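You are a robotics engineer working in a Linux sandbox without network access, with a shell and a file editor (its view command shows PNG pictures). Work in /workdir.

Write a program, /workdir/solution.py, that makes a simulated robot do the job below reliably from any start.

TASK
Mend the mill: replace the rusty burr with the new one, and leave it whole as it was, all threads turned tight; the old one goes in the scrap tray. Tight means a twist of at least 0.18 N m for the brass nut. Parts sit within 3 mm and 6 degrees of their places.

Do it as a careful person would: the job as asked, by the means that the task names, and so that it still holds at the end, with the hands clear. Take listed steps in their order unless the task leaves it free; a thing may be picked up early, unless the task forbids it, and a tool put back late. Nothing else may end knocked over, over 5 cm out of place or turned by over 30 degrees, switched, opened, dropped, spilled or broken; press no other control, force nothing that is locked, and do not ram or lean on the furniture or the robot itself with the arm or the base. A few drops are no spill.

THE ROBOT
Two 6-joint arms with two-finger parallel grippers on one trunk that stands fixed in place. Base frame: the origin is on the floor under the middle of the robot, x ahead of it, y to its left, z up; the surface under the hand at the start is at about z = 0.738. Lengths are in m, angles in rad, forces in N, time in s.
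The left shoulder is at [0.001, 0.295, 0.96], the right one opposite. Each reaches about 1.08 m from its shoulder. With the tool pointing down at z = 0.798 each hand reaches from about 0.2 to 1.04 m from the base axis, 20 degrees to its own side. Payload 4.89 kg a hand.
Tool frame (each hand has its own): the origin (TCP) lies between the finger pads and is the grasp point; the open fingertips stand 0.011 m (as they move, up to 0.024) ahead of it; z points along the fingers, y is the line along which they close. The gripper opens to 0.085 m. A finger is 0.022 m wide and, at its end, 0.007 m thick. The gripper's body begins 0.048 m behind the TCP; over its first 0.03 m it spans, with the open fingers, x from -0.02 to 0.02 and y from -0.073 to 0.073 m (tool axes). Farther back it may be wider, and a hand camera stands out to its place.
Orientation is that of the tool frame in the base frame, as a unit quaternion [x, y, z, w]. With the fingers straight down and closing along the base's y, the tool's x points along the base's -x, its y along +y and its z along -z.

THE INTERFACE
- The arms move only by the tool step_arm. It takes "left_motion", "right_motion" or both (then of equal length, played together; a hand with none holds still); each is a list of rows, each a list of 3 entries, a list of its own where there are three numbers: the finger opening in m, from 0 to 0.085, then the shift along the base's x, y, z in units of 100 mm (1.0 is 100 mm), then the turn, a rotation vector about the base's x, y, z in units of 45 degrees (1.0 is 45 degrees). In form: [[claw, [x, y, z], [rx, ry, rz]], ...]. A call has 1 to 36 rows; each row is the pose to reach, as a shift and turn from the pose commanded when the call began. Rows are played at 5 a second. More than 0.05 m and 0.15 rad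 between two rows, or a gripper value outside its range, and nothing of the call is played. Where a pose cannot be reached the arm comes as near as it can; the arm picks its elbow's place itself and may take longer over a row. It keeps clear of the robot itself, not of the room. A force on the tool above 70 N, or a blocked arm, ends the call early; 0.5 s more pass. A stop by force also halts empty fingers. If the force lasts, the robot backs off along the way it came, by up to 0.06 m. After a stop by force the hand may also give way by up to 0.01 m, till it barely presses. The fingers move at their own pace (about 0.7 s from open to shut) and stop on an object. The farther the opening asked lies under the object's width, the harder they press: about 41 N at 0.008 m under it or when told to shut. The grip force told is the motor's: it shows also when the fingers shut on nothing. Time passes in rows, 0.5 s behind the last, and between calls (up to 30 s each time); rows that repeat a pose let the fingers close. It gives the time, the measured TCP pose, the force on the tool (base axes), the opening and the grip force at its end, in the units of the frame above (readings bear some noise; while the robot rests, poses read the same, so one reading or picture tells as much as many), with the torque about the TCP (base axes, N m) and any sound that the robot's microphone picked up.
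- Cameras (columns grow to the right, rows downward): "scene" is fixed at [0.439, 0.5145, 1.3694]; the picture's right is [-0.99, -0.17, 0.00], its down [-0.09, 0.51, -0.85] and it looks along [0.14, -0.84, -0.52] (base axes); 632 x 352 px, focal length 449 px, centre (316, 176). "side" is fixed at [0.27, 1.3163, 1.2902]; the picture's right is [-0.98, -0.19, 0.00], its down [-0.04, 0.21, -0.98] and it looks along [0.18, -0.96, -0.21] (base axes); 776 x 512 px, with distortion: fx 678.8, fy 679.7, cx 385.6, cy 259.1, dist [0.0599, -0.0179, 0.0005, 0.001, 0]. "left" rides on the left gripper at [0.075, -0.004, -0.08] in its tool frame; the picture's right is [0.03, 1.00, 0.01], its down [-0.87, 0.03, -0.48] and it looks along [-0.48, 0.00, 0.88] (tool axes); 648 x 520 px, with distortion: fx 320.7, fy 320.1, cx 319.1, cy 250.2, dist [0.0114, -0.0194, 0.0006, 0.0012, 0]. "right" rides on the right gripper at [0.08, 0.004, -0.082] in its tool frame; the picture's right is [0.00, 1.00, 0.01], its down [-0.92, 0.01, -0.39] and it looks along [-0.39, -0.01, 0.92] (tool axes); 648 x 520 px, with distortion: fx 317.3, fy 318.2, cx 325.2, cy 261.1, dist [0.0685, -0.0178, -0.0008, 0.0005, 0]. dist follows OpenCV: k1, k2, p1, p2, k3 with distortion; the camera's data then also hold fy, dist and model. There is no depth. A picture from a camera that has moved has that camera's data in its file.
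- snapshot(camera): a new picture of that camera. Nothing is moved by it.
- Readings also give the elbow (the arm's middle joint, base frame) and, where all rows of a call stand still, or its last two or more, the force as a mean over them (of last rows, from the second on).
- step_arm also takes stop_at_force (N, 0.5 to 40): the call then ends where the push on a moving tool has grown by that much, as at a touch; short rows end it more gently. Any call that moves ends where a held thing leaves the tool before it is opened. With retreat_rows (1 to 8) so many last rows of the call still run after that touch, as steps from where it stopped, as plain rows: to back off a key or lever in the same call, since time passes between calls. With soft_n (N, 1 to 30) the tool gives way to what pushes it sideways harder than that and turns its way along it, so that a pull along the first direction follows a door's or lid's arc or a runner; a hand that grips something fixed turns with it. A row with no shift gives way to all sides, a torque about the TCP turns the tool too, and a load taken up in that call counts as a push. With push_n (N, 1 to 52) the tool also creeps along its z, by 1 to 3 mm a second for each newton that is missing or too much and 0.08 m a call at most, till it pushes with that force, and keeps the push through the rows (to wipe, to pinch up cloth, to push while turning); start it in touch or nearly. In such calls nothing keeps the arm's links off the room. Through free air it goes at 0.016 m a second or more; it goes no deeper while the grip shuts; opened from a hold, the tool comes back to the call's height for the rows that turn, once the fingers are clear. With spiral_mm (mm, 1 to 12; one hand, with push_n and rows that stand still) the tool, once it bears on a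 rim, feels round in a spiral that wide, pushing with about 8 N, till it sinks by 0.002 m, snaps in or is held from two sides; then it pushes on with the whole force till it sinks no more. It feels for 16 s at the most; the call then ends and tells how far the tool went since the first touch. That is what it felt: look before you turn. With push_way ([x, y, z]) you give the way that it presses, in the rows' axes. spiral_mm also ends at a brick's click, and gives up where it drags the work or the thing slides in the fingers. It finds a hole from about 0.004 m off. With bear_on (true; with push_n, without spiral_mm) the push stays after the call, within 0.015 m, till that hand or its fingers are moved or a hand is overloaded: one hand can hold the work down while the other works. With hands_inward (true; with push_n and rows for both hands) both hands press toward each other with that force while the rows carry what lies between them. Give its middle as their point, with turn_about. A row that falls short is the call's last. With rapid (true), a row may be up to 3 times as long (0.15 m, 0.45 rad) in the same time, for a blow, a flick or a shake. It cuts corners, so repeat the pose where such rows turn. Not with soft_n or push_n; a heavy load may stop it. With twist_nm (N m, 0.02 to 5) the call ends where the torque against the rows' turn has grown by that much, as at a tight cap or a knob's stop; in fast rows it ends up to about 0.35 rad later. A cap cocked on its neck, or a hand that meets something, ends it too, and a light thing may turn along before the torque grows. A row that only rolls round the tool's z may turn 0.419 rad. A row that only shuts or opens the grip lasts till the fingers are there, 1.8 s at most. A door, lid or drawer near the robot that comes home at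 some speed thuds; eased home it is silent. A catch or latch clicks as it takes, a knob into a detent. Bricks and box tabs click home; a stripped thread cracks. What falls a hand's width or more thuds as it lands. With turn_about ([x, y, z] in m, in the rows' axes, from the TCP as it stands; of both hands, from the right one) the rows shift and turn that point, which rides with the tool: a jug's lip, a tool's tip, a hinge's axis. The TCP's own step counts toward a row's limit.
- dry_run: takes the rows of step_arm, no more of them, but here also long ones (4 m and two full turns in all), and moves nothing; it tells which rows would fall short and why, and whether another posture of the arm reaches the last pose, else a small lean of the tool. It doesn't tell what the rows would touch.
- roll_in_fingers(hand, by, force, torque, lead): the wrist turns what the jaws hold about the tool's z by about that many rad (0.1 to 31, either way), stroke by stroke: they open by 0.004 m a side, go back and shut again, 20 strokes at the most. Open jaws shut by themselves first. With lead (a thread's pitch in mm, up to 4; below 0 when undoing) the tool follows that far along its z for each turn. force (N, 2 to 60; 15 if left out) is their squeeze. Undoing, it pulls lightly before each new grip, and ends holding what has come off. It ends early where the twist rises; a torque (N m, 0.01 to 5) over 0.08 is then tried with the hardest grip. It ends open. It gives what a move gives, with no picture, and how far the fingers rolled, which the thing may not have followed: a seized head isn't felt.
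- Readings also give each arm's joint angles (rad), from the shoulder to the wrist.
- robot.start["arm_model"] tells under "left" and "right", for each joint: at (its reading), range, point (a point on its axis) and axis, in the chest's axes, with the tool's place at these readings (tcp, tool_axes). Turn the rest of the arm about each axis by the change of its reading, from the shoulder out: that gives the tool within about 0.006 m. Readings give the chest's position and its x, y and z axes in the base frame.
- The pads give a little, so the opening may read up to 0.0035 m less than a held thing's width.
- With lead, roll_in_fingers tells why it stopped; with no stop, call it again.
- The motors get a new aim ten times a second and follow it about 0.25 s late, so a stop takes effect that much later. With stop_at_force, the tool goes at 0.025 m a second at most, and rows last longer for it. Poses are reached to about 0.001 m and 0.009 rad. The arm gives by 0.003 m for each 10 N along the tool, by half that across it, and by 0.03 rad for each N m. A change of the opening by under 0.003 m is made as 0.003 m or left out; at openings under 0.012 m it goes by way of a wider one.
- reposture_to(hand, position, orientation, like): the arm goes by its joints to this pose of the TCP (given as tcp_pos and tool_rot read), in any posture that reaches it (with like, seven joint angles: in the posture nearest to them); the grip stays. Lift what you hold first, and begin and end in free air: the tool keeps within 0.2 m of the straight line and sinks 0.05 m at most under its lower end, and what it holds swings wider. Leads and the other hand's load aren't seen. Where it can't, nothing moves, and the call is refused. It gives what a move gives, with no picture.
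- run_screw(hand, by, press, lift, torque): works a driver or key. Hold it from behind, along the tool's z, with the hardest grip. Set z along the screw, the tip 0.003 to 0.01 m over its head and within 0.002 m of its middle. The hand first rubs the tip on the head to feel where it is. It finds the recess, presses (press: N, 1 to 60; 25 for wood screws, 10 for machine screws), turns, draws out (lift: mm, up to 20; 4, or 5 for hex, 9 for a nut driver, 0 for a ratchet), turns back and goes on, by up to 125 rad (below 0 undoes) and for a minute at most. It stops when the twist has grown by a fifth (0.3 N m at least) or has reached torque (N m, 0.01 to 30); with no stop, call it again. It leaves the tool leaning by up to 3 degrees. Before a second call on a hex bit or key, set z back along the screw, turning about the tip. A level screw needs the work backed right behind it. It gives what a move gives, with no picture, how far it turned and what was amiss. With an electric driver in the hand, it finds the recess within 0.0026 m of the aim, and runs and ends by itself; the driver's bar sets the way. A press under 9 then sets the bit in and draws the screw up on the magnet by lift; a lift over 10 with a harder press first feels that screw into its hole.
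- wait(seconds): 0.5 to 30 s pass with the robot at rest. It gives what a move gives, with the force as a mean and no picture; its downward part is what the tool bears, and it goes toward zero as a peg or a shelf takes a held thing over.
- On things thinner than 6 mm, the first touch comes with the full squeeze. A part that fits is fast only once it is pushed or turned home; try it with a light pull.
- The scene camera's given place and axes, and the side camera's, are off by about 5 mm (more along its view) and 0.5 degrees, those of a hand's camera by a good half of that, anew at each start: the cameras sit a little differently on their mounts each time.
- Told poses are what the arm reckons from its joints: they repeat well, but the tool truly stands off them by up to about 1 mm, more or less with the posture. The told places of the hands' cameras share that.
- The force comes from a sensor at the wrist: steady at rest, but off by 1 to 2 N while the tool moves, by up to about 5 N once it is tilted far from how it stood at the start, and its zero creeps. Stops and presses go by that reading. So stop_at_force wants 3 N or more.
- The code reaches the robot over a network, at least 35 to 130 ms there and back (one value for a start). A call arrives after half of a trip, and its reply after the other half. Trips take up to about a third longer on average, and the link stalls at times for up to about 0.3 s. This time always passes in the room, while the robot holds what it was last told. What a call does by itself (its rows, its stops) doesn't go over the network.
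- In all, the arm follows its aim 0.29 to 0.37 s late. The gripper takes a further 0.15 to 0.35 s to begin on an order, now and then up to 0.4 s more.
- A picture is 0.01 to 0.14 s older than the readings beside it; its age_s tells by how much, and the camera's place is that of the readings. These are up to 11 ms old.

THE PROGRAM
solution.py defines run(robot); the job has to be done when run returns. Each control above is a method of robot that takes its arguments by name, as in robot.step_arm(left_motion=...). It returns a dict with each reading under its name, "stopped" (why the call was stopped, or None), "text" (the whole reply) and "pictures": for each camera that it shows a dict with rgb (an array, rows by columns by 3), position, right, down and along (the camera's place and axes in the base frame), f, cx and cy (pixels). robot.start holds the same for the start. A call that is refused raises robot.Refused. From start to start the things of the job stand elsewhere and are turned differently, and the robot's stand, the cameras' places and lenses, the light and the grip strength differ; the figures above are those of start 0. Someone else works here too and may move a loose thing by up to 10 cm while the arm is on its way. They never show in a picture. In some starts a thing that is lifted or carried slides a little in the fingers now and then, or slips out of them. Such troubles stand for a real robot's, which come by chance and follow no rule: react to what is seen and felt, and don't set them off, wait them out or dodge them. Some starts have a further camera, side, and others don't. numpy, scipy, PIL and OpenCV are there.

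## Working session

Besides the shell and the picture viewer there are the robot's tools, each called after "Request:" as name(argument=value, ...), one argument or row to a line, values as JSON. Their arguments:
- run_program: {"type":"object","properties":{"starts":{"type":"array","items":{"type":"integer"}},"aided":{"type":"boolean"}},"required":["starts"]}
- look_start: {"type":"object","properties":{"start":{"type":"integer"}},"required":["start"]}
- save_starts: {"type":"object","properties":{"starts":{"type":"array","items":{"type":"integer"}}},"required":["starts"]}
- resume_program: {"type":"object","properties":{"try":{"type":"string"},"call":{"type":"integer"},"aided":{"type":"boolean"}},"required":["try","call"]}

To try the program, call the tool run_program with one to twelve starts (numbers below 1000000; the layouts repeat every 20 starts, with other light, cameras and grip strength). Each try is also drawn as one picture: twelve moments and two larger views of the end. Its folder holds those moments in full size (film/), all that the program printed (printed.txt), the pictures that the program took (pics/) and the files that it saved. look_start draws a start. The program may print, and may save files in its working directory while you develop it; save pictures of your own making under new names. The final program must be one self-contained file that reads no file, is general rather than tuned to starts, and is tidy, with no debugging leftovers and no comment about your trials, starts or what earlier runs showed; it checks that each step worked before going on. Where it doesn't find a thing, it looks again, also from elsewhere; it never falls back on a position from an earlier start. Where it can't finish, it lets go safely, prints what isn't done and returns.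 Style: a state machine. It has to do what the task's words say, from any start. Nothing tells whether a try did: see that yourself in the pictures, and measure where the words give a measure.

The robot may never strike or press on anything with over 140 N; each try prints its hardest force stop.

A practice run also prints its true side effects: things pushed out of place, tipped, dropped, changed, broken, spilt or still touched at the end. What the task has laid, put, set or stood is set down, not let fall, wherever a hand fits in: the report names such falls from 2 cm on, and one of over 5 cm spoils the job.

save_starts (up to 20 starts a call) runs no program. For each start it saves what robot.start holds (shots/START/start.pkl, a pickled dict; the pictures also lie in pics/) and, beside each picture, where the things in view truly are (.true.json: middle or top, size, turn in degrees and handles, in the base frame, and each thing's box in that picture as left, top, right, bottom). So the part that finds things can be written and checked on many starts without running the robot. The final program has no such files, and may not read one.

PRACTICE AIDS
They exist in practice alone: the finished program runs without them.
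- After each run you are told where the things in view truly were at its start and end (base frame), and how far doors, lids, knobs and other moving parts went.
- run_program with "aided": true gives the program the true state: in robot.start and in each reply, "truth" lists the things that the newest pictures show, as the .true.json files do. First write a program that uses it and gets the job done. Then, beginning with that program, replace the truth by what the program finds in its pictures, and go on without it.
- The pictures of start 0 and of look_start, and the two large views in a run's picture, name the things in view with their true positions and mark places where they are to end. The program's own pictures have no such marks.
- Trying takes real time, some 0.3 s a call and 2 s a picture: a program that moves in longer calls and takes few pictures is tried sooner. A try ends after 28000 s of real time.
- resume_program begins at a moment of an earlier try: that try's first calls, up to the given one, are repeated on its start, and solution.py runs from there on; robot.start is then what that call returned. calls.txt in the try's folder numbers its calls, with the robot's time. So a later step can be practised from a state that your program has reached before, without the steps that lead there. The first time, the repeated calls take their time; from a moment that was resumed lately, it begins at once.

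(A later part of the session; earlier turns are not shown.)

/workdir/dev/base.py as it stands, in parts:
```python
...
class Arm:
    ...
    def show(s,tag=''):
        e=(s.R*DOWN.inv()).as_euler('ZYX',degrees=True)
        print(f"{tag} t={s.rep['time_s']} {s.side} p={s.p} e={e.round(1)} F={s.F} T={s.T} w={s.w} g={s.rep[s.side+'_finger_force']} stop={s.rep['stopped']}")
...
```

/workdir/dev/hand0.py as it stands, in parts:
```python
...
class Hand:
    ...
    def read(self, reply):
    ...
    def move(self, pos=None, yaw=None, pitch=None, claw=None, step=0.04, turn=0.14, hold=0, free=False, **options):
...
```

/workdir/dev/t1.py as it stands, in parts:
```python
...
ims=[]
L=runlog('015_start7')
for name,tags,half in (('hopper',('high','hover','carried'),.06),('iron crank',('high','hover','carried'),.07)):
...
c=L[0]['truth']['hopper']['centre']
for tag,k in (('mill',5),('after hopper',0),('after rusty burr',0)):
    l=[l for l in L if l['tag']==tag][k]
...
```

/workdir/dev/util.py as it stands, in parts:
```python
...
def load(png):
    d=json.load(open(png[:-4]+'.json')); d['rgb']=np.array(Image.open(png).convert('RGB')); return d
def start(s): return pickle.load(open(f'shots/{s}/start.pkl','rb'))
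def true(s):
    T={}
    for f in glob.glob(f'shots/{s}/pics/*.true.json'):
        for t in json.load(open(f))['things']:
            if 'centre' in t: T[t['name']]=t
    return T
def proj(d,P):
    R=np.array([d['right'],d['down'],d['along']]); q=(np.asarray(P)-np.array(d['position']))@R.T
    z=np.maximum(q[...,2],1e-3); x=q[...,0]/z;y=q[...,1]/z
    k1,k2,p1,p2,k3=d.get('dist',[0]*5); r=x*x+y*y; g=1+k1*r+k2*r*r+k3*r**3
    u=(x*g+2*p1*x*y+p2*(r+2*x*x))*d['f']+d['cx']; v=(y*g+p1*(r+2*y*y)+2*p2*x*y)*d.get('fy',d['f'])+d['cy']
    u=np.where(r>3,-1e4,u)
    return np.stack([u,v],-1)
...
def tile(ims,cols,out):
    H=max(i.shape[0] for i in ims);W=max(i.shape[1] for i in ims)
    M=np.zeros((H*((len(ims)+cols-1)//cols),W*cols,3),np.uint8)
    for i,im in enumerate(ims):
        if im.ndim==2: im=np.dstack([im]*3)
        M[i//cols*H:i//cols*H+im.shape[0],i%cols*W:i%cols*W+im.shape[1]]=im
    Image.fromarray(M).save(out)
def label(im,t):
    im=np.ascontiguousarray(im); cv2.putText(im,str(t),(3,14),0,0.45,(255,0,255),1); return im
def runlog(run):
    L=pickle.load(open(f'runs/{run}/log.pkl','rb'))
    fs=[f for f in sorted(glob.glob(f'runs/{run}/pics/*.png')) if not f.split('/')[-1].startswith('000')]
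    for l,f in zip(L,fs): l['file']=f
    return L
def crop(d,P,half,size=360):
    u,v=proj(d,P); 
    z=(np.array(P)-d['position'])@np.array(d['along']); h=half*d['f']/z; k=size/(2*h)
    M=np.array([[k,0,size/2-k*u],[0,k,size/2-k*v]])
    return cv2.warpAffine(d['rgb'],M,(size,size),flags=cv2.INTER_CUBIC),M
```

View /workdir/v/a.png

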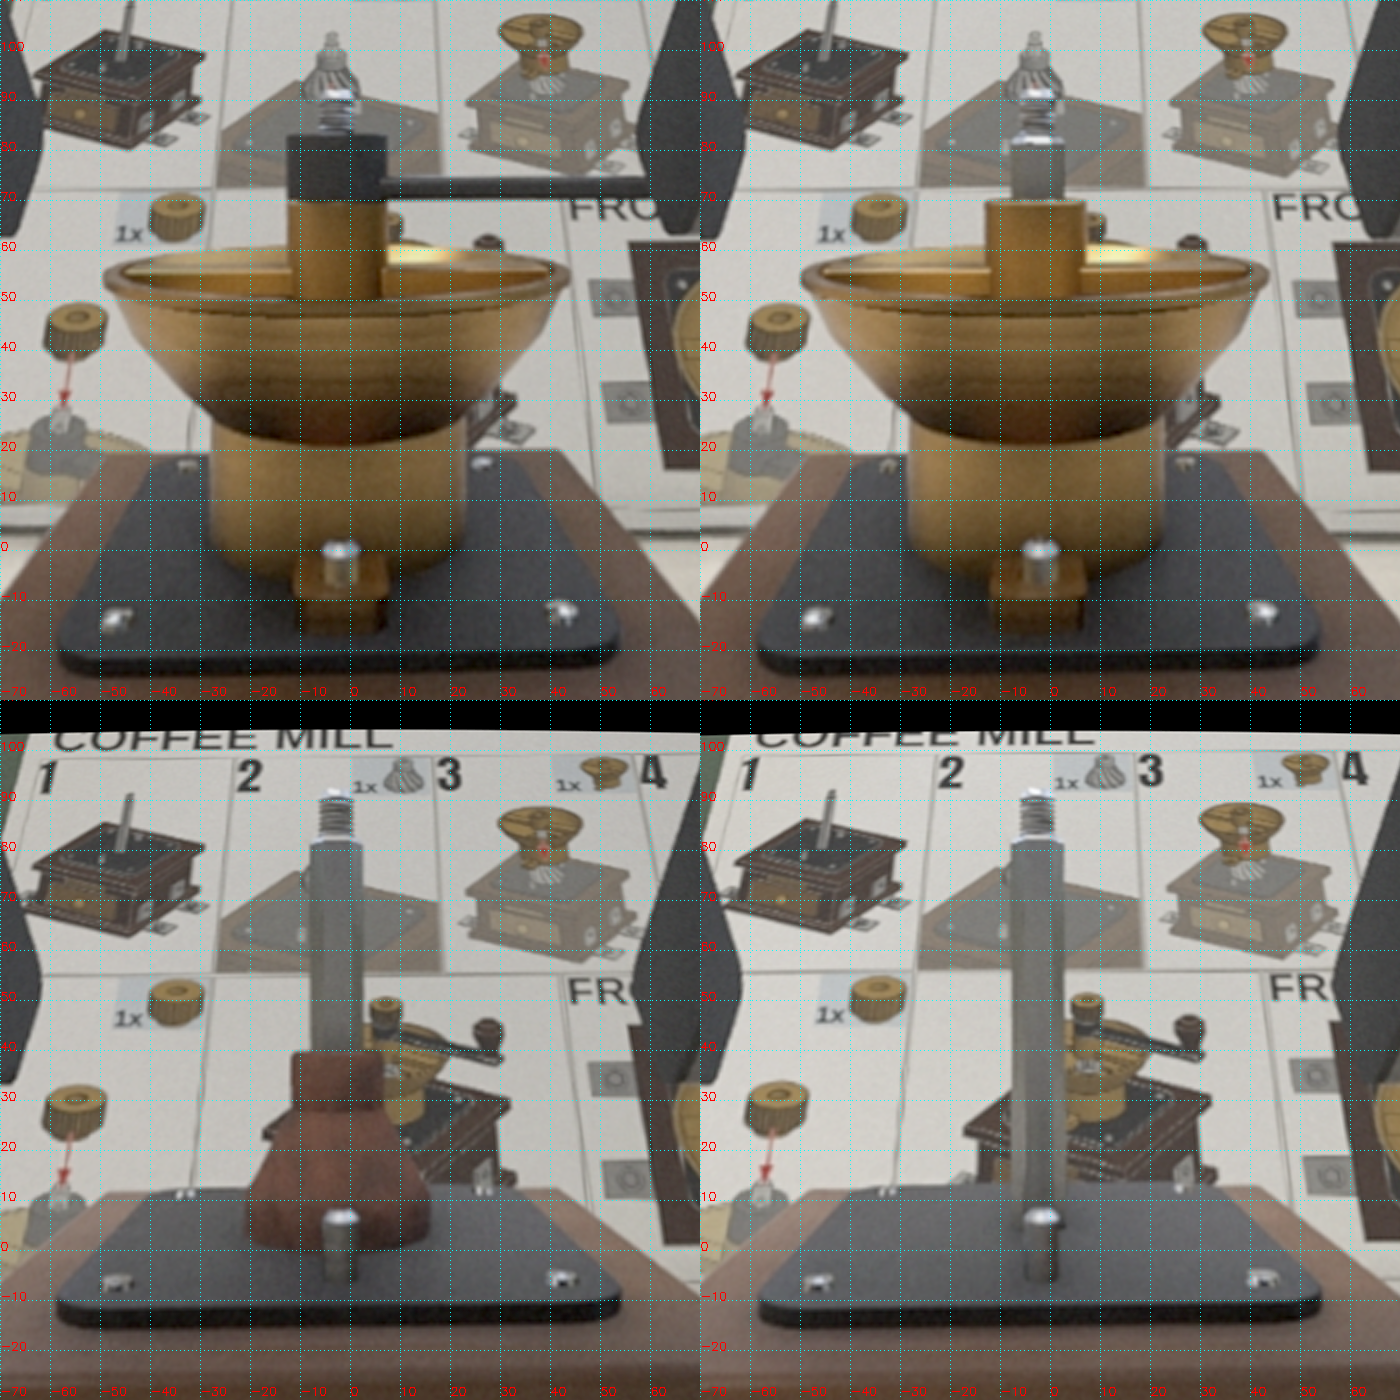

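```bash
mkdir -p /workdir/src && cd /workdir && cat > src/a_geometry.py <<'E'
import itertools
from collections import Counter, namedtuple
from dataclasses import dataclass, replace
from functools import cached_property

import cv2
import numpy as np
from scipy import ndimage
from scipy.optimize import least_squares
from scipy.spatial.transform import Rotation as Rot

MM = 0.001
UP = np.array([0.0, 0.0, 1.0])


def wrap(angle, period=2 * np.pi):
    return (angle + period / 2) % period - period / 2


def at(point, z):
    return np.array([point[0], point[1], z], float)


def heading(angle):
    return np.stack([np.cos(angle), np.sin(angle), np.zeros_like(angle)], -1)


def bearing(vector):
    return np.arctan2(vector[1], vector[0])


def apart(a, b):
    """Distance as seen from above."""
    return np.linalg.norm((np.asarray(a) - b)[..., :2], axis=-1)


def spin(angle):
    return Rot.from_rotvec(angle * UP)


# ---------------------------------------------------------------- shapes


class Shape:
    """A solid, in mm, of turned profiles (x of the axis, [(r, z), ...]) and boxes (low, high).

    Hexagons (corner radius, z) are the mouths of bores.
    """

    SPACING = 1.5

    def __init__(self, turned=(), boxes=(), hexagons=()):
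        self.turned = [(np.array([x, 0.0, 0.0]), np.array(profile, float)) for x, profile in turned]
        self.boxes = np.array(boxes, float)
        self.sections = [self.section(profile) for _, profile in self.turned]
        self.creases = [self.circle(centre + z * UP, r) for centre, profile in self.turned for r, z in profile if r]
        for box in self.boxes:
            corners = np.array(list(itertools.product(*box.T)))
            self.creases += [self.line(a, b) for a, b in itertools.combinations(corners, 2) if (a != b).sum() == 1]
        for r, z in hexagons:
            corners = r * heading(np.arange(7) * np.pi / 3) + z * UP
            self.creases += [self.line(0.85 * a + 0.15 * b, 0.15 * a + 0.85 * b, 8) for a, b in zip(corners, corners[1:])]

    @staticmethod
    def section(profile):
        """The inside of a profile as a table of quarter millimetres."""
        table = np.zeros((400, 400), np.uint8)
        cv2.fillPoly(table, [np.round(profile * 4 + (0, 4)).astype(np.int32)], 1)
        return cv2.erode(table, np.ones((3, 3), np.uint8)) > 0

    def circle(self, centre, r):
        angles = np.linspace(0, 2 * np.pi, int(np.clip(2 * np.pi * r / self.SPACING, 32, 120)), endpoint=False)
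        return centre + r * heading(angles), heading(angles + np.pi / 2)

    def line(self, a, b, count=None):
        length = np.linalg.norm(b - a)
        count = count or min(int(length / self.SPACING), 40)
        share = (np.arange(count)[:, None] + 0.5) / max(count, 1)
        return a + share * (b - a), np.tile((b - a) / length, (count, 1))

    def edges(self, eye):
        """Points and tangents of the creases, and of the turned faces' limbs as seen from the eye."""
        curves = list(self.creases)
        for centre, profile in self.turned:
            for (r0, z0), (r1, z1) in zip(profile, profile[1:]):
                if z1 > z0:
                    graze = (r0 + (r1 - r0) * (eye[2] - z0) / (z1 - z0)) / (apart(eye, centre) + 1e-6)
                    for side in (-1, 1) if abs(graze) < 1 else ():
                        out = heading(bearing(eye - centre) + side * np.arccos(graze))
                        curves.append(self.line(centre + r0 * out + z0 * UP, centre + r1 * out + z1 * UP))
        return [np.concatenate(column) for column in zip(*curves)]

    def contains(self, points):
        inside = np.zeros(points.shape[:-1], bool)
        near = ((points > self.hull.min(0)) & (points < self.hull.max(0))).all(-1)
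        points, hit = points[near], inside[near]
        for (centre, _), table in zip(self.turned, self.sections):
            cell = np.clip(np.round([points[:, 2] * 4 + 4, apart(points, centre) * 4]), 0, 399).astype(int)
            hit |= table[cell[0], cell[1]]
        for low, high in self.boxes:
            hit |= ((points > low + 0.2) & (points < high - 0.2)).all(-1)
        inside[near] = hit
        return inside

    @cached_property
    def hull(self):
        return np.concatenate([points for points, _ in self.creases])


@dataclass(frozen=True, eq=False)
class Body:
    """A shape at a pose; unit is the length in m of one of its millimetres."""

    shape: Shape
    pos: np.ndarray
    rot: Rot
    unit: float = MM

    def world(self, points):
        return self.pos + self.unit * np.asarray(points) @ self.rot.as_matrix().T

    def local(self, points):
        return (points - self.pos) @ self.rot.as_matrix() / self.unit

    def moved(self, shift=(0, 0, 0), turn=(0, 0, 0)):
        return replace(self, pos=self.pos + shift, rot=Rot.from_rotvec(turn) * self.rot)

    @property
    def yaw(self):
        return bearing(self.rot.apply([1, 0, 0]))

    @property
    def axis(self):
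        return self.rot.apply(UP)
E
cat > src/b_models.py <<'E'


BOX = Shape(turned=[(0, [(0, 0), (5, 0), (5, 77), (3.7, 77), (3.7, 88), (0, 88)])],
            boxes=[((-44, -44, -3), (44, 44, 0)), ((-62, -62, -10), (62, 62, -3))])
BURR = Shape(turned=[(0, [(0, 0), (18.5, 0), (17.5, 9), (9.2, 25), (9.2, 36), (0, 36)])], hexagons=[(5.7, 36)])
HOPPER = Shape(turned=[(0, [(21, 0), (25.3, 0), (25.3, 23), (46, 50), (43.2, 51), (21, 23)]),
                       (0, [(5.8, 46), (10, 46), (10, 66), (5.8, 66)])],
               boxes=[((10, -5.5, 48), (41, 5.5, 51.5)), ((-41, -5.5, 48), (-10, 5.5, 51.5)),
                      ((-7.5, 25, 0), (7.5, 40, 6)), ((-7.5, -40, 0), (7.5, -25, 6))])
CRANK = Shape(turned=[(0, [(0, 0), (10, 0), (10, 13), (0, 13)]),
                      (86, [(0, 4.5), (5.5, 4.5), (11.5, 29), (7, 37), (0, 37)])],
              boxes=[((8, -6, 0), (92, 6, 4.5))], hexagons=[(5.7, 13)])
NUT = Shape(turned=[(0, [(4.3, 0), (9, 0), (9, 4), (12.3, 4), (12.2, 17), (4.3, 17)])])
E
cat > src/c_view.py <<'E'


# ---------------------------------------------------------------- pictures

Outline = namedtuple("Outline", "points pixels normals")
Match = namedtuple("Match", "view points pixels normals weights")


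def fingers(opening):
    """The gripper's fingers as a shape in the tool frame."""
    gap = opening / MM / 2
    halves = [((-11, gap, -14), (11, gap + 8, 24)), ((-13, gap + 3, -45), (13, gap + 20, 14)),
              ((-19, 5, -70), (19, gap + 35, -22))]
    mirrored = [((x0, -y1, z0), (x1, -y0, z1)) for (x0, y0, z0), (x1, y1, z1) in halves]
    return Shape(boxes=halves + mirrored)


class View:
    """A picture with its camera. mount is the camera's correction (shift, turn) in its own axes."""

    def __init__(self, picture, mount=(0.0,) * 6, screens=()):
        self.picture, self.mount, self.screens = picture, mount, list(screens)
        self.axes = np.array([picture["right"], picture["down"], picture["along"]])
        rgb = np.asarray(picture["rgb"], np.float32)
        light = rgb.min(-1)
        low, high = np.percentile(light, [65, 92])
        self.colour = cv2.GaussianBlur(rgb / np.median(rgb[(light >= low) & (light <= high)], 0), (0, 0), 0.7)

    @property
    def eye(self):
        return self.picture["position"] + np.array(self.mount[:3]) @ self.axes

    def project(self, points):
        camera = self.picture
        seen = (points - self.eye) @ self.axes.T @ Rot.from_rotvec(self.mount[3:]).as_matrix()
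        x, y = np.moveaxis(seen[..., :2] / np.maximum(seen[..., 2:], MM), -1, 0).clip(-2, 2)
        k1, k2, p1, p2, k3 = camera.get("dist", (0,) * 5)
        r = np.minimum(x * x + y * y, 2.5)
        radial = 1 + r * (k1 + r * (k2 + r * k3))
        u = x * radial + 2 * p1 * x * y + p2 * (r + 2 * x * x)
        v = y * radial + 2 * p2 * x * y + p1 * (r + 2 * y * y)
        return np.stack([u * camera["f"] + camera["cx"], v * camera.get("fy", camera["f"]) + camera["cy"]], -1)

    def framed(self, pixels):
        return ((pixels > 3) & (pixels < np.array(self.colour.shape[1::-1]) - 4)).all(-1)

    def unscreened(self, points, bodies):
        """Which points have a free line of sight past the bodies and the fingers."""
        sight = self.eye - points
        sight /= np.linalg.norm(sight, axis=-1, keepdims=True)
        way = points[:, None] + sight[:, None] * np.r_[0.8:60:1.2, 60:260:4][:, None] * MM
        near = self.eye - sight[:, None] * np.arange(50, 150, 5)[:, None] * MM
        hits = [body.shape.contains(body.local(way)).any(1) for body in bodies]
        hits += [body.shape.contains(body.local(near)).any(1) for body in self.screens]
        return ~np.any(hits, 0)

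    def outline(self, body, others=()):
        """The edges of a body that this picture should show."""
        points, tangents = body.shape.edges(body.local(self.eye))
        pixels = self.project(body.world(points))
        along = self.project(body.world(points + 0.1 * tangents)) - pixels
        normals = along[:, ::-1] * (1, -1) / (np.linalg.norm(along, axis=1, keepdims=True) + 1e-9)
        shown = self.framed(pixels) & self.unscreened(body.world(points), [body, *others])
        return Outline(points[shown], pixels[shown], normals[shown])

    @cached_property
    def grain(self):
        """Edge directions as doubled angles, of length 1 at clear edges and 0 in plain areas."""
        du, dv = (cv2.Sobel(self.colour, -1, *order, scale=1 / 8) for order in ((1, 0), (0, 1)))
        doubled = np.stack([(du * du - dv * dv).mean(-1), (2 * du * dv).mean(-1)], -1)
        energy = (du * du + dv * dv).mean(-1)
        return doubled / (0.6 * energy + 0.4 * cv2.dilate(energy, np.ones((5, 5))) + 0.015 ** 2)[..., None]

    def agreement(self, pixels, normals):
        """How well the picture's edges run as an outline's do, from -1 to 1, for each row of pixels."""
        doubled = np.stack([normals[:, 0] ** 2 - normals[:, 1] ** 2, 2 * normals.prod(1)], -1)
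        return (sample(self.grain, pixels) * doubled).sum(-1).mean(-1)

    def match(self, body, others=(), reach=2.0):
        """Pair each point of the outline with the picture's edge next to it."""
        points, pixels, normals = self.outline(body, others)
        offsets = np.arange(-2 * reach - 1, 2 * reach + 1.1, 0.25)
        profile = sample(self.colour, pixels[:, None] + offsets[:, None] * normals[:, None], cv2.INTER_CUBIC)
        slope = np.linalg.norm(profile[:, 4:] - profile[:, :-4], axis=-1)
        peaks = (slope[:, 1:-1] > slope[:, :-2]) & (slope[:, 1:-1] >= slope[:, 2:])
        slope, offsets = slope[:, 1:-1] * peaks, offsets[3:-3]
        best = (slope * np.exp(-0.5 * (offsets / reach) ** 2)).argmax(1)
        strength = slope[np.arange(len(best)), best]
        return Match(self, points, pixels + offsets[best, None] * normals, normals, strength / np.hypot(strength, 0.12))


def sample(image, pixels, how=cv2.INTER_LINEAR):
    if not pixels.size:
        return np.zeros(pixels.shape[:-1] + image.shape[2:])
    return cv2.remap(image, pixels.astype(np.float32), None, how)


def misfit(match, body):
    """Weighted distances in pixels between a body's edges and the edges paired with them."""
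    gaps = match.view.project(body.world(match.points)) - match.pixels
    return (gaps * match.normals).sum(1) * match.weights


def solve(residuals, start):
    return least_squares(residuals, start, loss="cauchy", f_scale=0.4, x_scale="jac", max_nfev=25).x


def score(views, body, others=()):
    """The mean agreement of the pictures with a body at its pose."""
    outlines = [(view, view.outline(body, others)) for view in views]
    total = sum(view.agreement(seen.pixels[None], seen.normals)[0] * len(seen.points)
                for view, seen in outlines if len(seen.points))
    return total / max(sum(len(seen.points) for _, seen in outlines), 40)


def search(view, guesses, radius, others=()):
    """Slide each guess sideways over the picture and return the one that agrees best, where it does."""
    best, best_score = guesses[0], -1
    step = 1.2 * np.linalg.norm(best.pos - view.eye) / view.picture["f"]
    line = np.arange(-np.ceil(radius / step), radius / step + 1) * step
    shifts = np.array([(x, y, 0) for x in line for y in line])
    for body in guesses:
        seen = view.outline(body, others)
        if len(seen.points) >= 25:
            few = slice(None, None, len(seen.points) // 200 + 1)
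            scores = view.agreement(view.project(body.world(seen.points[few]) + shifts[:, None]), seen.normals[few])
            if scores.max() > best_score:
                best, best_score = body.moved(shifts[scores.argmax()]), scores.max()
    return best


SLIDE, SLIDE_AND_SPIN, UPRIGHT, ANY_WAY = np.eye(6)[:2], np.eye(6)[[0, 1, 5]], np.eye(6)[[0, 1, 2, 5]], np.eye(6)


def refine(views, body, freedoms=SLIDE_AND_SPIN, others=(), reaches=(2.5, 1.5, 1.0)):
    """Fit a body to the pictures' edges. Each freedom is a row of (shift, turn) along which it may move."""
    for reach in reaches:
        matches = [view.match(body, others, reach) for view in views]

        def residuals(amounts):
            moved = body.moved(*np.split(amounts @ freedoms, 2))
            return np.concatenate([misfit(match, moved) for match in matches] + [amounts])

        body = body.moved(*np.split(solve(residuals, np.zeros(len(freedoms))) @ freedoms, 2))
    return body
E
cat >> dev/util.py <<'E'
def use(*names):
    import sys
    g=sys._getframe(1).f_globals
    for f in sorted(glob.glob('src/*.py')):
        if not names or f[4] in names: exec(compile(open(f).read(),f,'exec'),g)
def overlay(view,bodies,P,half,size=480,others=()):
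    d=view.picture; u,v=view.project(np.array(P,float))
    z=(np.array(P)-d['position'])@np.array(d['along']); k=size/(2*half*d['f']/z)
    M=np.array([[k,0,size/2-k*u],[0,k,size/2-k*v]]); im=cv2.warpAffine(d['rgb'],M,(size,size),flags=cv2.INTER_CUBIC)
    for b in bodies:
        for p in view.outline(b,[o for o in list(bodies)+list(others) if o is not b]).pixels:
            cv2.circle(im,tuple(np.round((M[:,:2]@p+M[:,2])*8).astype(int)),6,(0,255,0),-1,cv2.LINE_AA,3)
    return im
np.set_printoptions(suppress=True,linewidth=200,precision=3)
E
cat > dev/common.py <<'E'
def mkview(l,mount=None):
    return View(load(l['file']),np.zeros(6) if mount is None else mount,[Body(fingers(l['w']),l['pos'],Rot.from_quat(l['rot']))])
SH={'hopper':HOPPER,'brass nut':NUT,'iron crank':CRANK,'new burr':BURR,'rusty burr':BURR}
def tbody(T,name,s):
    t=T[name]; p=at(t['centre'],t['foot_top_z'][0]); yaw=np.radians(t['yaw'])
    if name=='iron crank': p=p-heading(yaw)*0.0432*s
    return Body(SH[name],p,spin(yaw),MM*s)
def tscale(L): return L[0]['truth']['iron crank']['size'][0]/0.1072
E
cat > dev/t3.py <<'E'
from util import *
import time
use(); exec(open('dev/common.py').read())
ims=[]
for run in ('015_start1','015_start2','015_start3','015_start4','015_start5','015_start7'):
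    L=runlog(run); s=tscale(L); T=L[0]['truth']; mount=np.zeros(6); t0=time.time()
    V=[mkview(l,mount) for l in L if l['tag']=='mill']
    hop=tbody(T,'hopper',s); top=[l for l in L if l['tag']=='touch'][0]['pos'][2]-0.024
    def build(p):
        b=Body(BOX,p[:3].copy(),spin(p[3]),MM*p[4])
        return [b,replace(b,shape=HOPPER),replace(b,shape=CRANK,pos=b.world([0,0,66]),rot=b.rot*Rot.from_rotvec([0,p[6],p[7]])),replace(b,shape=NUT,pos=b.world([0,0,79+p[5]]))]
    p=np.r_[hop.pos,hop.yaw,s,0,0,0]
    ms=[]
    for v in V:
        B=build(p); h=search(v,[B[1]],0.008,B[2:]); B=[b.moved(h.pos-B[1].pos) for b in B]
        ms+=[(i,v.match(b,B[:i]+B[i+1:],2.5)) for i,b in enumerate(B)]
    x=np.r_[p,mount]
    for reach in (2,1.5,1,None):
        def res(x):
            mount[:]=x[8:]; B=build(x)
            return np.concatenate([misfit(m,B[i]) for i,m in ms]+[[(B[3].world([0,0,17])[2]-top)*100]*30])
        x=solve(res,x); r=res(x); B=build(x)
        if reach: ms=[(i,v.match(b,B[:i]+B[i+1:],reach)) for v in V for i,b in enumerate(B)]
    print(run,'dpos',(x[:3]-p[:3])*1e3,'dyaw %.2f s %.3f/%.3f rise %.1f sag %.1f'%(np.degrees(x[3]-p[3]),x[4],s,x[5],np.degrees(x[6])),mount[:3]*1e3,np.degrees(mount[3:]),'med %.2f'%np.median(abs(r)),[round(score(V,b,B),2) for b in B],round(time.time()-t0))
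    pickle.dump(x,open(f'v/{run}.cal','wb'))
    if run[-1] in '37': ims+=[overlay(V[k],B,B[0].world([20,0,50]),0.085,720) for k in (4,3)]
tile(ims,2,'v/a.png')
E
python3 dev/t3.py
```

```text
015_start1 dpos [-0.044  0.396  2.454] dyaw 0.15 s 1.035/1.035 rise -0.5 sag -0.1 [ 0.396 -3.077  3.569] [-0.57  -0.068  0.266] med 0.42 [np.float64(0.29), np.float64(0.47), np.float64(0.43), np.float64(0.55)] 5
015_start2 dpos [0.309 0.353 1.604] dyaw 0.08 s 1.028/1.026 rise 2.2 sag 2.9 [-0.654 -4.662  1.448] [-0.452  0.212  0.101] med 0.36 [np.float64(0.31), np.float64(0.53), np.float64(0.49), np.float64(0.63)] 5
015_start3 dpos [ 0.019 -0.245  0.588] dyaw -0.13 s 0.993/0.998 rise -0.0 sag -0.1 [1.459 0.83  1.753] [0.02  0.037 0.012] med 0.38 [np.float64(0.35), np.float64(0.51), np.float64(0.48), np.float64(0.62)] 5
015_start4 dpos [-1.166  0.248  1.69 ] dyaw 0.08 s 1.039/1.045 rise 0.3 sag -0.1 [-1.661 -2.67  -2.118] [-0.009  0.209  0.23 ] med 0.34 [np.float64(0.32), np.float64(0.52), np.float64(0.49), np.float64(0.63)] 5
015_start5 dpos [ 0.622 -0.176  1.738] dyaw -0.22 s 1.003/0.998 rise -0.8 sag 0.2 [ 1.437  1.379 -8.223] [0.058 0.313 0.061] med 0.40 [np.float64(0.3), np.float64(0.51), np.float64(0.45), np.float64(0.59)] 5
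015_start7 dpos [0.169 0.646 1.042] dyaw 0.09 s 1.012/1.007 rise -0.7 sag 0.4 [-0.132 -0.684 -0.655] [-0.321  0.015  0.016] med 0.38 [np.float64(0.29), np.float64(0.51), np.float64(0.45), np.float64(0.58)] 5
```

View /workdir/v/a.png

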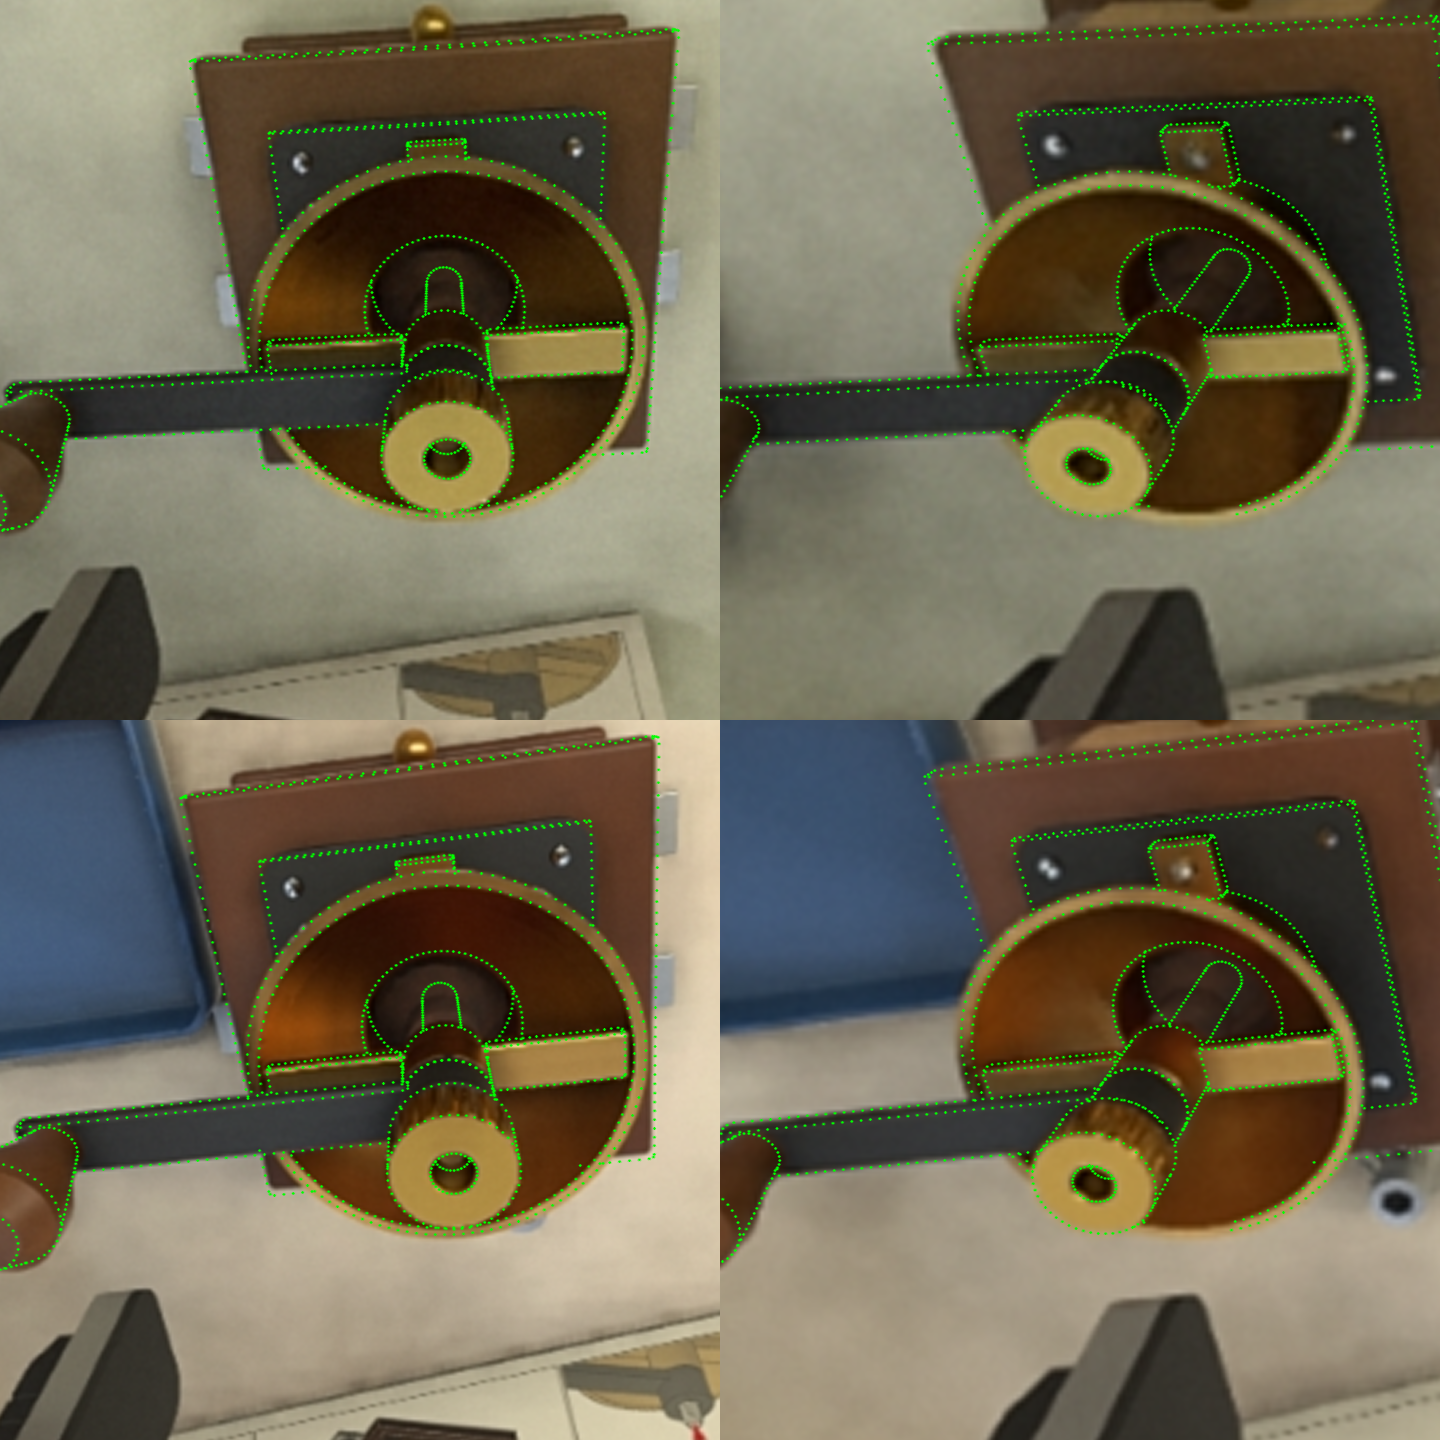

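```bash
cd /workdir && cat > dev/t4.py <<'E'
from util import *
R=[]
for s in range(40):
    T=true(s)
    if not all(k in T for k in ('hopper','iron crank','brass nut','new burr')): continue
    k=T['iron crank']['size'][0]/107.2; h=T['hopper']; z0=h['foot_top_z'][0]; n=T['brass nut']; c=T['iron crank']; b=T['new burr']
    tight=abs(n['yaw']-h['yaw'])<1
    R.append([k*1e3,tight]+[x/k for x in (z0-b['foot_top_z'][0],h['size'][2],h['size'][0],h['foot_top_z'][1]-z0,n['foot_top_z'][0]-z0,n['foot_top_z'][1]-z0,n['size'][2],n['size'][0],c['size'][1],c['size'][2],b['size'][0],b['size'][2],np.hypot(*np.subtract(c['centre'],h['centre'])[:2]))])
R=np.array(R); print('s tight box hopH hopD hoptop nutbot nuttop nutH nutD knobD crankH burrD burrH cmid'); print(R[R[:,1]>0].mean(0),len(R),R[:,1].sum()); print(R[R[:,1]>0].std(0)); print(R[R[:,1]==0][:,7])
E
python3 dev/t4.py
```

```text
s tight box hopH hopD hoptop nutbot nuttop nutH nutD knobD crankH burrD burrH cmid
[ 1.009  1.    73.917 66.484 92.004 66.4   79.781 96.876 17.095 24.857 22.958 37.    37.991 36.009 43.03 ] 40 24.0
[0.019 0.    0.411 0.327 0.332 0.277 0.498 0.46  0.208 0.261 0.226 0.263 0.266 0.263 0.359]
[99.404 97.365 96.765 98.183 98.267 98.267 99.032 98.098 99.404 97.365 96.765 98.183 98.267 98.267 99.032 98.098]
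```

```bash
cd /workdir && cat > dev/t5.py <<'E'
from util import *
import time
use(); exec(open('dev/common.py').read())
D=dict(pl=44,pt=3,bd=62,bt=10,nk=9.2,nz=25,br=18.5,b2=17.5,hx=5.7,hi=21,hf=25.3,hz=23,ro=46,roz=50,ri=43.2,riz=51,bo=5.8,bu=10,bw=5.5,bz=51.5,bb=48,bl=41,lw=7.5,ll=40,lh=6,
 hub=10,hh=13,k0=5.5,k1=11.5,k1z=29,k2=7,kx=86,aw=6,ah=4.5,al=92,ch=5.7,nh=4.3,nr=12.2,nb=12.3,nbz=4)
def shapes(D):
    g=dict(globals(),**D)
    return eval('''dict(box=Shape(boxes=[((-pl,-pl,-pt),(pl,pl,0)),((-bd,-bd,-bt),(bd,bd,-pt))]),
    burr=Shape(turned=[(0,[(0,0),(br,0),(b2,9),(nk,nz),(nk,36),(0,36)])],hexagons=[(hx,36)]),
    hopper=Shape(turned=[(0,[(hi,0),(hf,0),(hf,23),(ro,roz),(ri,riz),(hi,hz)]),(0,[(bo,46),(bu,46),(bu,66.4),(bo,66.4)])],
       boxes=[((10,-bw,bb),(bl,bw,bz)),((-bl,-bw,bb),(-10,bw,bz)),((-lw,25,0),(lw,ll,lh)),((-lw,-ll,0),(lw,-25,lh))]),
    crank=Shape(turned=[(0,[(0,0),(hub,0),(hub,hh),(0,hh)]),(kx,[(0,4.5),(k0,4.5),(k1,k1z),(k2,37),(0,37)])],boxes=[((8,-aw,0),(al,aw,ah))],hexagons=[(ch,hh)]),
    nut=Shape(turned=[(0,[(nh,0),(9,0),(9,nbz),(nb,nbz),(nr,17),(nh,17)])]))''',g)
Shape.line0=Shape.line
Shape.line=lambda s,a,b,count=None: s.line0(a,b,count or 12)
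Shape.circle=lambda s,c,r:(c+r*heading(np.arange(48)*np.pi/24),heading(np.arange(48)*np.pi/24+np.pi/2))
runs=['015_start1','015_start2','015_start3','015_start4','015_start7']
keys=list(D); X=list(D.values()); obs=[]
for run in runs:
    L=runlog(run); x=pickle.load(open(f'v/{run}.cal','rb')); top=[l for l in L if l['tag']=='touch'][0]['pos'][2]-0.024
    T=L[0]['truth']; s=tscale(L)
    o=len(X); X+=list(np.r_[x[:3]*1e3,x[3]*50,x[4]*100,x[5],x[6]*50,x[8:11]*1e3,x[11:]*200]); X[o+2]=T['hopper']['foot_top_z'][0]*1e3
    mount=np.zeros(6)
    for l in L:
        on={'mill':'box hopper crank nut','after iron crank':'box hopper','after hopper':'box burr','after rusty burr':'box'}.get(l['tag'])
        if on: obs.append((o,mkview(l,mount),on.split(),None,top,s))
    for name,sh in (('new burr','burr'),('hopper','hopper'),('iron crank','crank'),('brass nut','nut')):
        ls=[l for l in L if l['name']==name and l['tag'] in('high','hover','around') and l['side']=='right' and l['truth'][name]['foot_top_z'][0]<0.77][-3:]
        if len(ls)==3:
            b=tbody(ls[0]['truth'],name,s); q=len(X); X+=[b.pos[0]*1e3,b.pos[1]*1e3,b.yaw*50]
            obs+=[(o,mkview(l,mount),[sh],q,top,s) for l in ls]
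X=np.array(X,float); X0=X.copy()
def bodies(X,S,ob):
    o,v,on,q=ob[:4]; p=X[o:o+13]; v.mount[:]=np.r_[p[7:10]*MM,p[10:]/200]
    b=Body(S['box'],p[:3]*MM,spin(p[3]/50),MM*p[4]/100)
    if q: return [Body(S[on[0]],at(X[q:q+2]*MM,b.pos[2]-74*b.unit),spin(X[q+2]/50),b.unit)]
    return [replace(b,shape=S[n],pos=b.world([0,0,{'crank':66.6,'nut':79.8+p[5]}.get(n,0)]),rot=b.rot*Rot.from_rotvec([0,p[6]/50*(n=='crank'),0])) for n in on]
for it,reach in enumerate((2,1.5,1.2,1,1)):
    S=shapes(dict(zip(keys,X))); SS=[shapes(dict(zip(keys,X+0.01*(np.arange(len(X))==k)))) for k in range(len(keys))]
    H=np.eye(len(X))*3.0; g=np.zeros(len(X)); rr=[]
    for ob in obs:
        o,v,on,q,top,s=ob; B=bodies(X,S,ob)
        for i,b in enumerate(B):
            bodies(X,S,ob); m=v.match(b,B[:i]+B[i+1:],reach); eye=b.local(v.eye); P=b.shape.edges(eye)[0]
            idx=np.abs(m.points[:,None]-P).sum(-1).argmin(1); r=misfit(m,b); J=np.zeros((len(r),len(X)))
            for k in range(len(keys)): 
                dP=SS[k][on[i]].edges(eye)[0]
                if len(dP)==len(P) and abs(dP-P).max()>0: J[:,k]=(misfit(m._replace(points=dP[idx]),b)-r)/0.01
            for k in list(range(o,o+13))+([q,q+1,q+2] if q else []):
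                J[:,k]=(misfit(m,bodies(X+0.01*(np.arange(len(X))==k),S,ob)[i])-r)/0.01
            w=1/(1+(r/0.4)**2); H+=J.T@(J*w[:,None]); g+=J.T@(r*w); rr+=list(abs(r))
        p=X[o:o+13]; J=np.zeros(len(X)); J[o+2]=1; J[o+4]=.968; J[o+5]=1; H+=np.outer(J,J)*10; g+=J*10*(p[2]+p[4]/100*(96.8+p[5])-top*1e3)
        H[o+4,o+4]+=10; g[o+4]+=10*(p[4]-100*s)
    X-=1.5*np.linalg.solve(H,g); print(it,np.median(rr))
print({k:round(float(x),1) for k,x in zip(keys,X)})
for o in sorted({ob[0] for ob in obs}): print((X-X0)[o:o+5],X[o+5:o+13])
E
time python3 dev/t5.py
```

```text
0 0.47538595209538403
1 0.2632199772165514
2 0.2538309523623361
3 0.23128176946899606
4 0.22821195154798202
{'pl': 44.9, 'pt': 4.3, 'bd': 61.7, 'bt': 12.5, 'nk': 9.0, 'nz': 24.4, 'br': 18.7, 'b2': 18.4, 'hx': 5.5, 'hi': 20.0, 'hf': 25.3, 'hz': 24.7, 'ro': 45.7, 'roz': 49.1, 'ri': 42.9, 'riz': 53.1, 'bo': 6.1, 'bu': 10.3, 'bw': 5.7, 'bz': 52.7, 'bb': 52.6, 'bl': 41.4, 'lw': 7.1, 'll': 40.0, 'lh': 4.2, 'hub': 10.1, 'hh': 13.3, 'k0': 6.3, 'k1': 11.3, 'k1z': 31.8, 'k2': 6.8, 'kx': 85.3, 'aw': 6.3, 'ah': 4.1, 'al': 92.0, 'ch': 5.8, 'nh': 4.2, 'nr': 12.0, 'nb': 11.7, 'nbz': 4.5}
[ 0.059 -0.084  0.943  0.055  0.026] [-0.345  0.028  0.153 -2.854  4.479 -1.572 -0.039  0.896]
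[ 0.001 -0.104  0.695 -0.004 -0.025] [ 2.483  2.489 -0.709 -4.008  1.531 -1.124  0.814  0.277]
[ 0.032 -0.02  -0.221  0.063  0.219] [-0.314  0.077  1.449  1.298  2.056  0.508  0.128 -0.043]
[ 0.011 -0.088  0.081  0.126  0.322] [ 0.032 -0.003 -1.656 -2.641 -1.324  0.265  0.676  0.795]
[-0.01  -0.1    0.293 -0.052 -0.328] [-0.355  0.14  -0.269  0.112  0.035 -0.539  0.193 -0.025]
real	0m27.692s
user	0m50.871s
sys	0m0.651s
```

```bash
cd /workdir && cat > dev/t6.py <<'E'
from util import *
use(); exec(open('dev/common.py').read())
for run in ('015_start1','015_start2','015_start3','015_start4','015_start7'):
    L=runlog(run); out=[]
    for l in L:
        if l['name']:
            t=l['truth'][l['name']]; R=Rot.from_quat(l['rot']); p=np.r_[R.inv().apply(np.array(t['centre'])-l['pos'])*1e3,t['tilt'],t['yaw']-np.degrees(bearing(R.apply([1,0,0])))]
            if l['tag']=='gripped' or (l['tag']=='lifted' and last!='gripped'): g=p
            if l['tag']=='carried': d=p-g; d[4]=wrap(d[4],360); out+= [(l['name'],d.round(0))] if abs(d).max()>1.5 else []
            last=l['tag']
    print(run,out,[ (l['tag'],l['truth']['iron crank']['yaw']) for l in L if l['name']=='iron crank' and l['tag'] in('high','hover','around')][2:])
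m=start(0)['arm_model']; print(m.keys(), m['right'].keys() if isinstance(m['right'],dict) else ''); print(str(m['right'])[:1300]); print(start(0).keys())
E
python3 dev/t6.py
```

```text
015_start1 [] [('high', -88.0), ('hover', -70.0), ('high', -70.0), ('high', -70.0), ('hover', -70.0), ('around', -70.0)]
015_start2 [('rusty burr', array([-0.,  0.,  1.,  0.,  5.]))] []
015_start3 [('brass nut', array([0., 0., 0., 0., 3.]))] []
015_start4 [('brass nut', array([-2., -1.,  0.,  0., -0.])), ('rusty burr', array([0., 0., 4., 0., 0.]))] [('high', -76.0), ('hover', -84.0), ('high', -84.0), ('high', -84.0), ('hover', -84.0), ('around', -84.0)]
015_start7 [] [('high', -97.0), ('hover', -97.0), ('around', -97.0)]
dict_keys(['left', 'right']) dict_keys(['at', 'range', 'point', 'axis', 'slides', 'tcp', 'tool_axes'])
{'at': [-0.24679, -0.09704, 0.0, 1.69855, 1.60361, 1.56992, -0.24662], 'range': [[-2.96706, 2.96706], [-1.65806, 1.95477], [0.0, 0.0], [0.03491, 2.86234], [-1.15192, 4.76475], [-2.96706, 2.96706], [-3.05433, 3.05433]], 'point': [[0.06, -0.42, 0.0], [0.0937, -0.2862, 0.0], [0.0937, -0.2862, 0.0], [0.0218, -0.4031, 0.423], [0.4017, -0.4989, 0.411], [0.4327, -0.3757, 0.411], [0.5299, -0.4002, 0.3112]], 'axis': [[0.0, 0.0, 1.0], [0.2444, 0.9697, 0.0], [0.0, 0.0, 0.0], [0.2444, 0.9697, 0.0], [-0.2444, -0.9697, 0.0], [-0.9697, 0.2444, -0.0021], [0.0023, 0.0002, -1.0]], 'slides': [False, False, False, False, False, False, False], 'tcp': [0.5303, -0.4001, 0.1692], 'tool_axes': [[-1.0, 0.0002, -0.0023], [0.0002, 1.0, 0.0002], [0.0023, 0.0002, -1.0]]}
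dict_keys(['stopped', 'text', 'time_s', 'left_tcp_pos', 'left_tool_rot', 'left_force', 'left_wrist_torque', 'left_gripper_width', 'left_finger_force', 'left_joint angles', 'left_elbow', 'right_tcp_pos', 'right_tool_rot', 'right_force', 'right_wrist_torque', 'right_gripper_width', 'right_finger_force', 'right_joint angles', 'right_elbow', 'chest position', 'chest axes', 'pictures', 'arm_model'])
```

```bash
cd /workdir && cat > src/b_models.py <<'E'


# The mill's frame lies on its black plate, with z up the shaft and x along the crank.
BOX = Shape(boxes=[((-44.9, -44.9, -4.3), (44.9, 44.9, 0)), ((-61.7, -61.7, -12.5), (61.7, 61.7, -4.3))])
SHAFT = Shape(turned=[(0, [(0, 0), (5, 0), (5, 77), (3.7, 77), (3.7, 88), (0, 88)])])
BURR = Shape(turned=[(0, [(0, 0), (18.7, 0), (18, 8), (9, 24.4), (9, 36), (0, 36)])], hexagons=[(5.5, 36)])
HOPPER = Shape(turned=[(0, [(20, 0), (25.3, 0), (25.3, 23), (45.7, 49.1), (42.9, 53), (20, 24.7)]),
                       (0, [(6.1, 46), (10.3, 46), (10.3, 66.4), (6.1, 66.4)])],
               boxes=[((10, -5.7, 51.4), (41.4, 5.7, 52.8)), ((-41.4, -5.7, 51.4), (-10, 5.7, 52.8)),
                      ((-7.1, 25, 0), (7.1, 40, 4.5)), ((-7.1, -40, 0), (7.1, -25, 4.5))])
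CRANK = Shape(turned=[(0, [(0, 0), (10.1, 0), (10.1, 13.2), (0, 13.2)]),
                      (85.3, [(0, 4.1), (6.3, 4.1), (11.3, 31.5), (6.8, 37), (0, 37)])],
              boxes=[((8, -6.3, 0), (92, 6.3, 4.1))], hexagons=[(5.8, 13.2)])
NUT = Shape(turned=[(0, [(4.2, 0), (9, 0), (9, 4.5), (11.9, 4.5), (12, 17), (4.2, 17)])])
E
cat > dev/t7.py <<'E'
from util import *
use(); exec(open('dev/common.py').read())
ims=[]
for s in range(0,40):
    T=true(s); st=start(s)
    if 'hopper' not in T or 'new burr' not in T: continue
    row=[]
    for name,half in (('hopper',.1),('new burr',.04),('scrap tray',.1)):
        P=np.array(T[name]['centre']); vs=[View(st['pictures'][c]) for c in ('right','left')]
        v=min(vs,key=lambda v:np.linalg.norm(v.project(P)-(324,200)))
        d=dict(v.picture,rgb=np.clip(v.colour*200,0,255).astype(np.uint8)); row.append(crop(d,P,half,110)[0])
    ims.append(label(np.hstack(row),s))
tile(ims,4,'v/a.png')
E
python3 dev/t7.py
```

```text
Traceback (most recent call last):
  File "/workdir/dev/t7.py", line 9, in <module>
    P=np.array(T[name]['centre']); vs=[View(st['pictures'][c]) for c in ('right','left')]
               ~^^^^^^
KeyError: 'scrap tray'
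```

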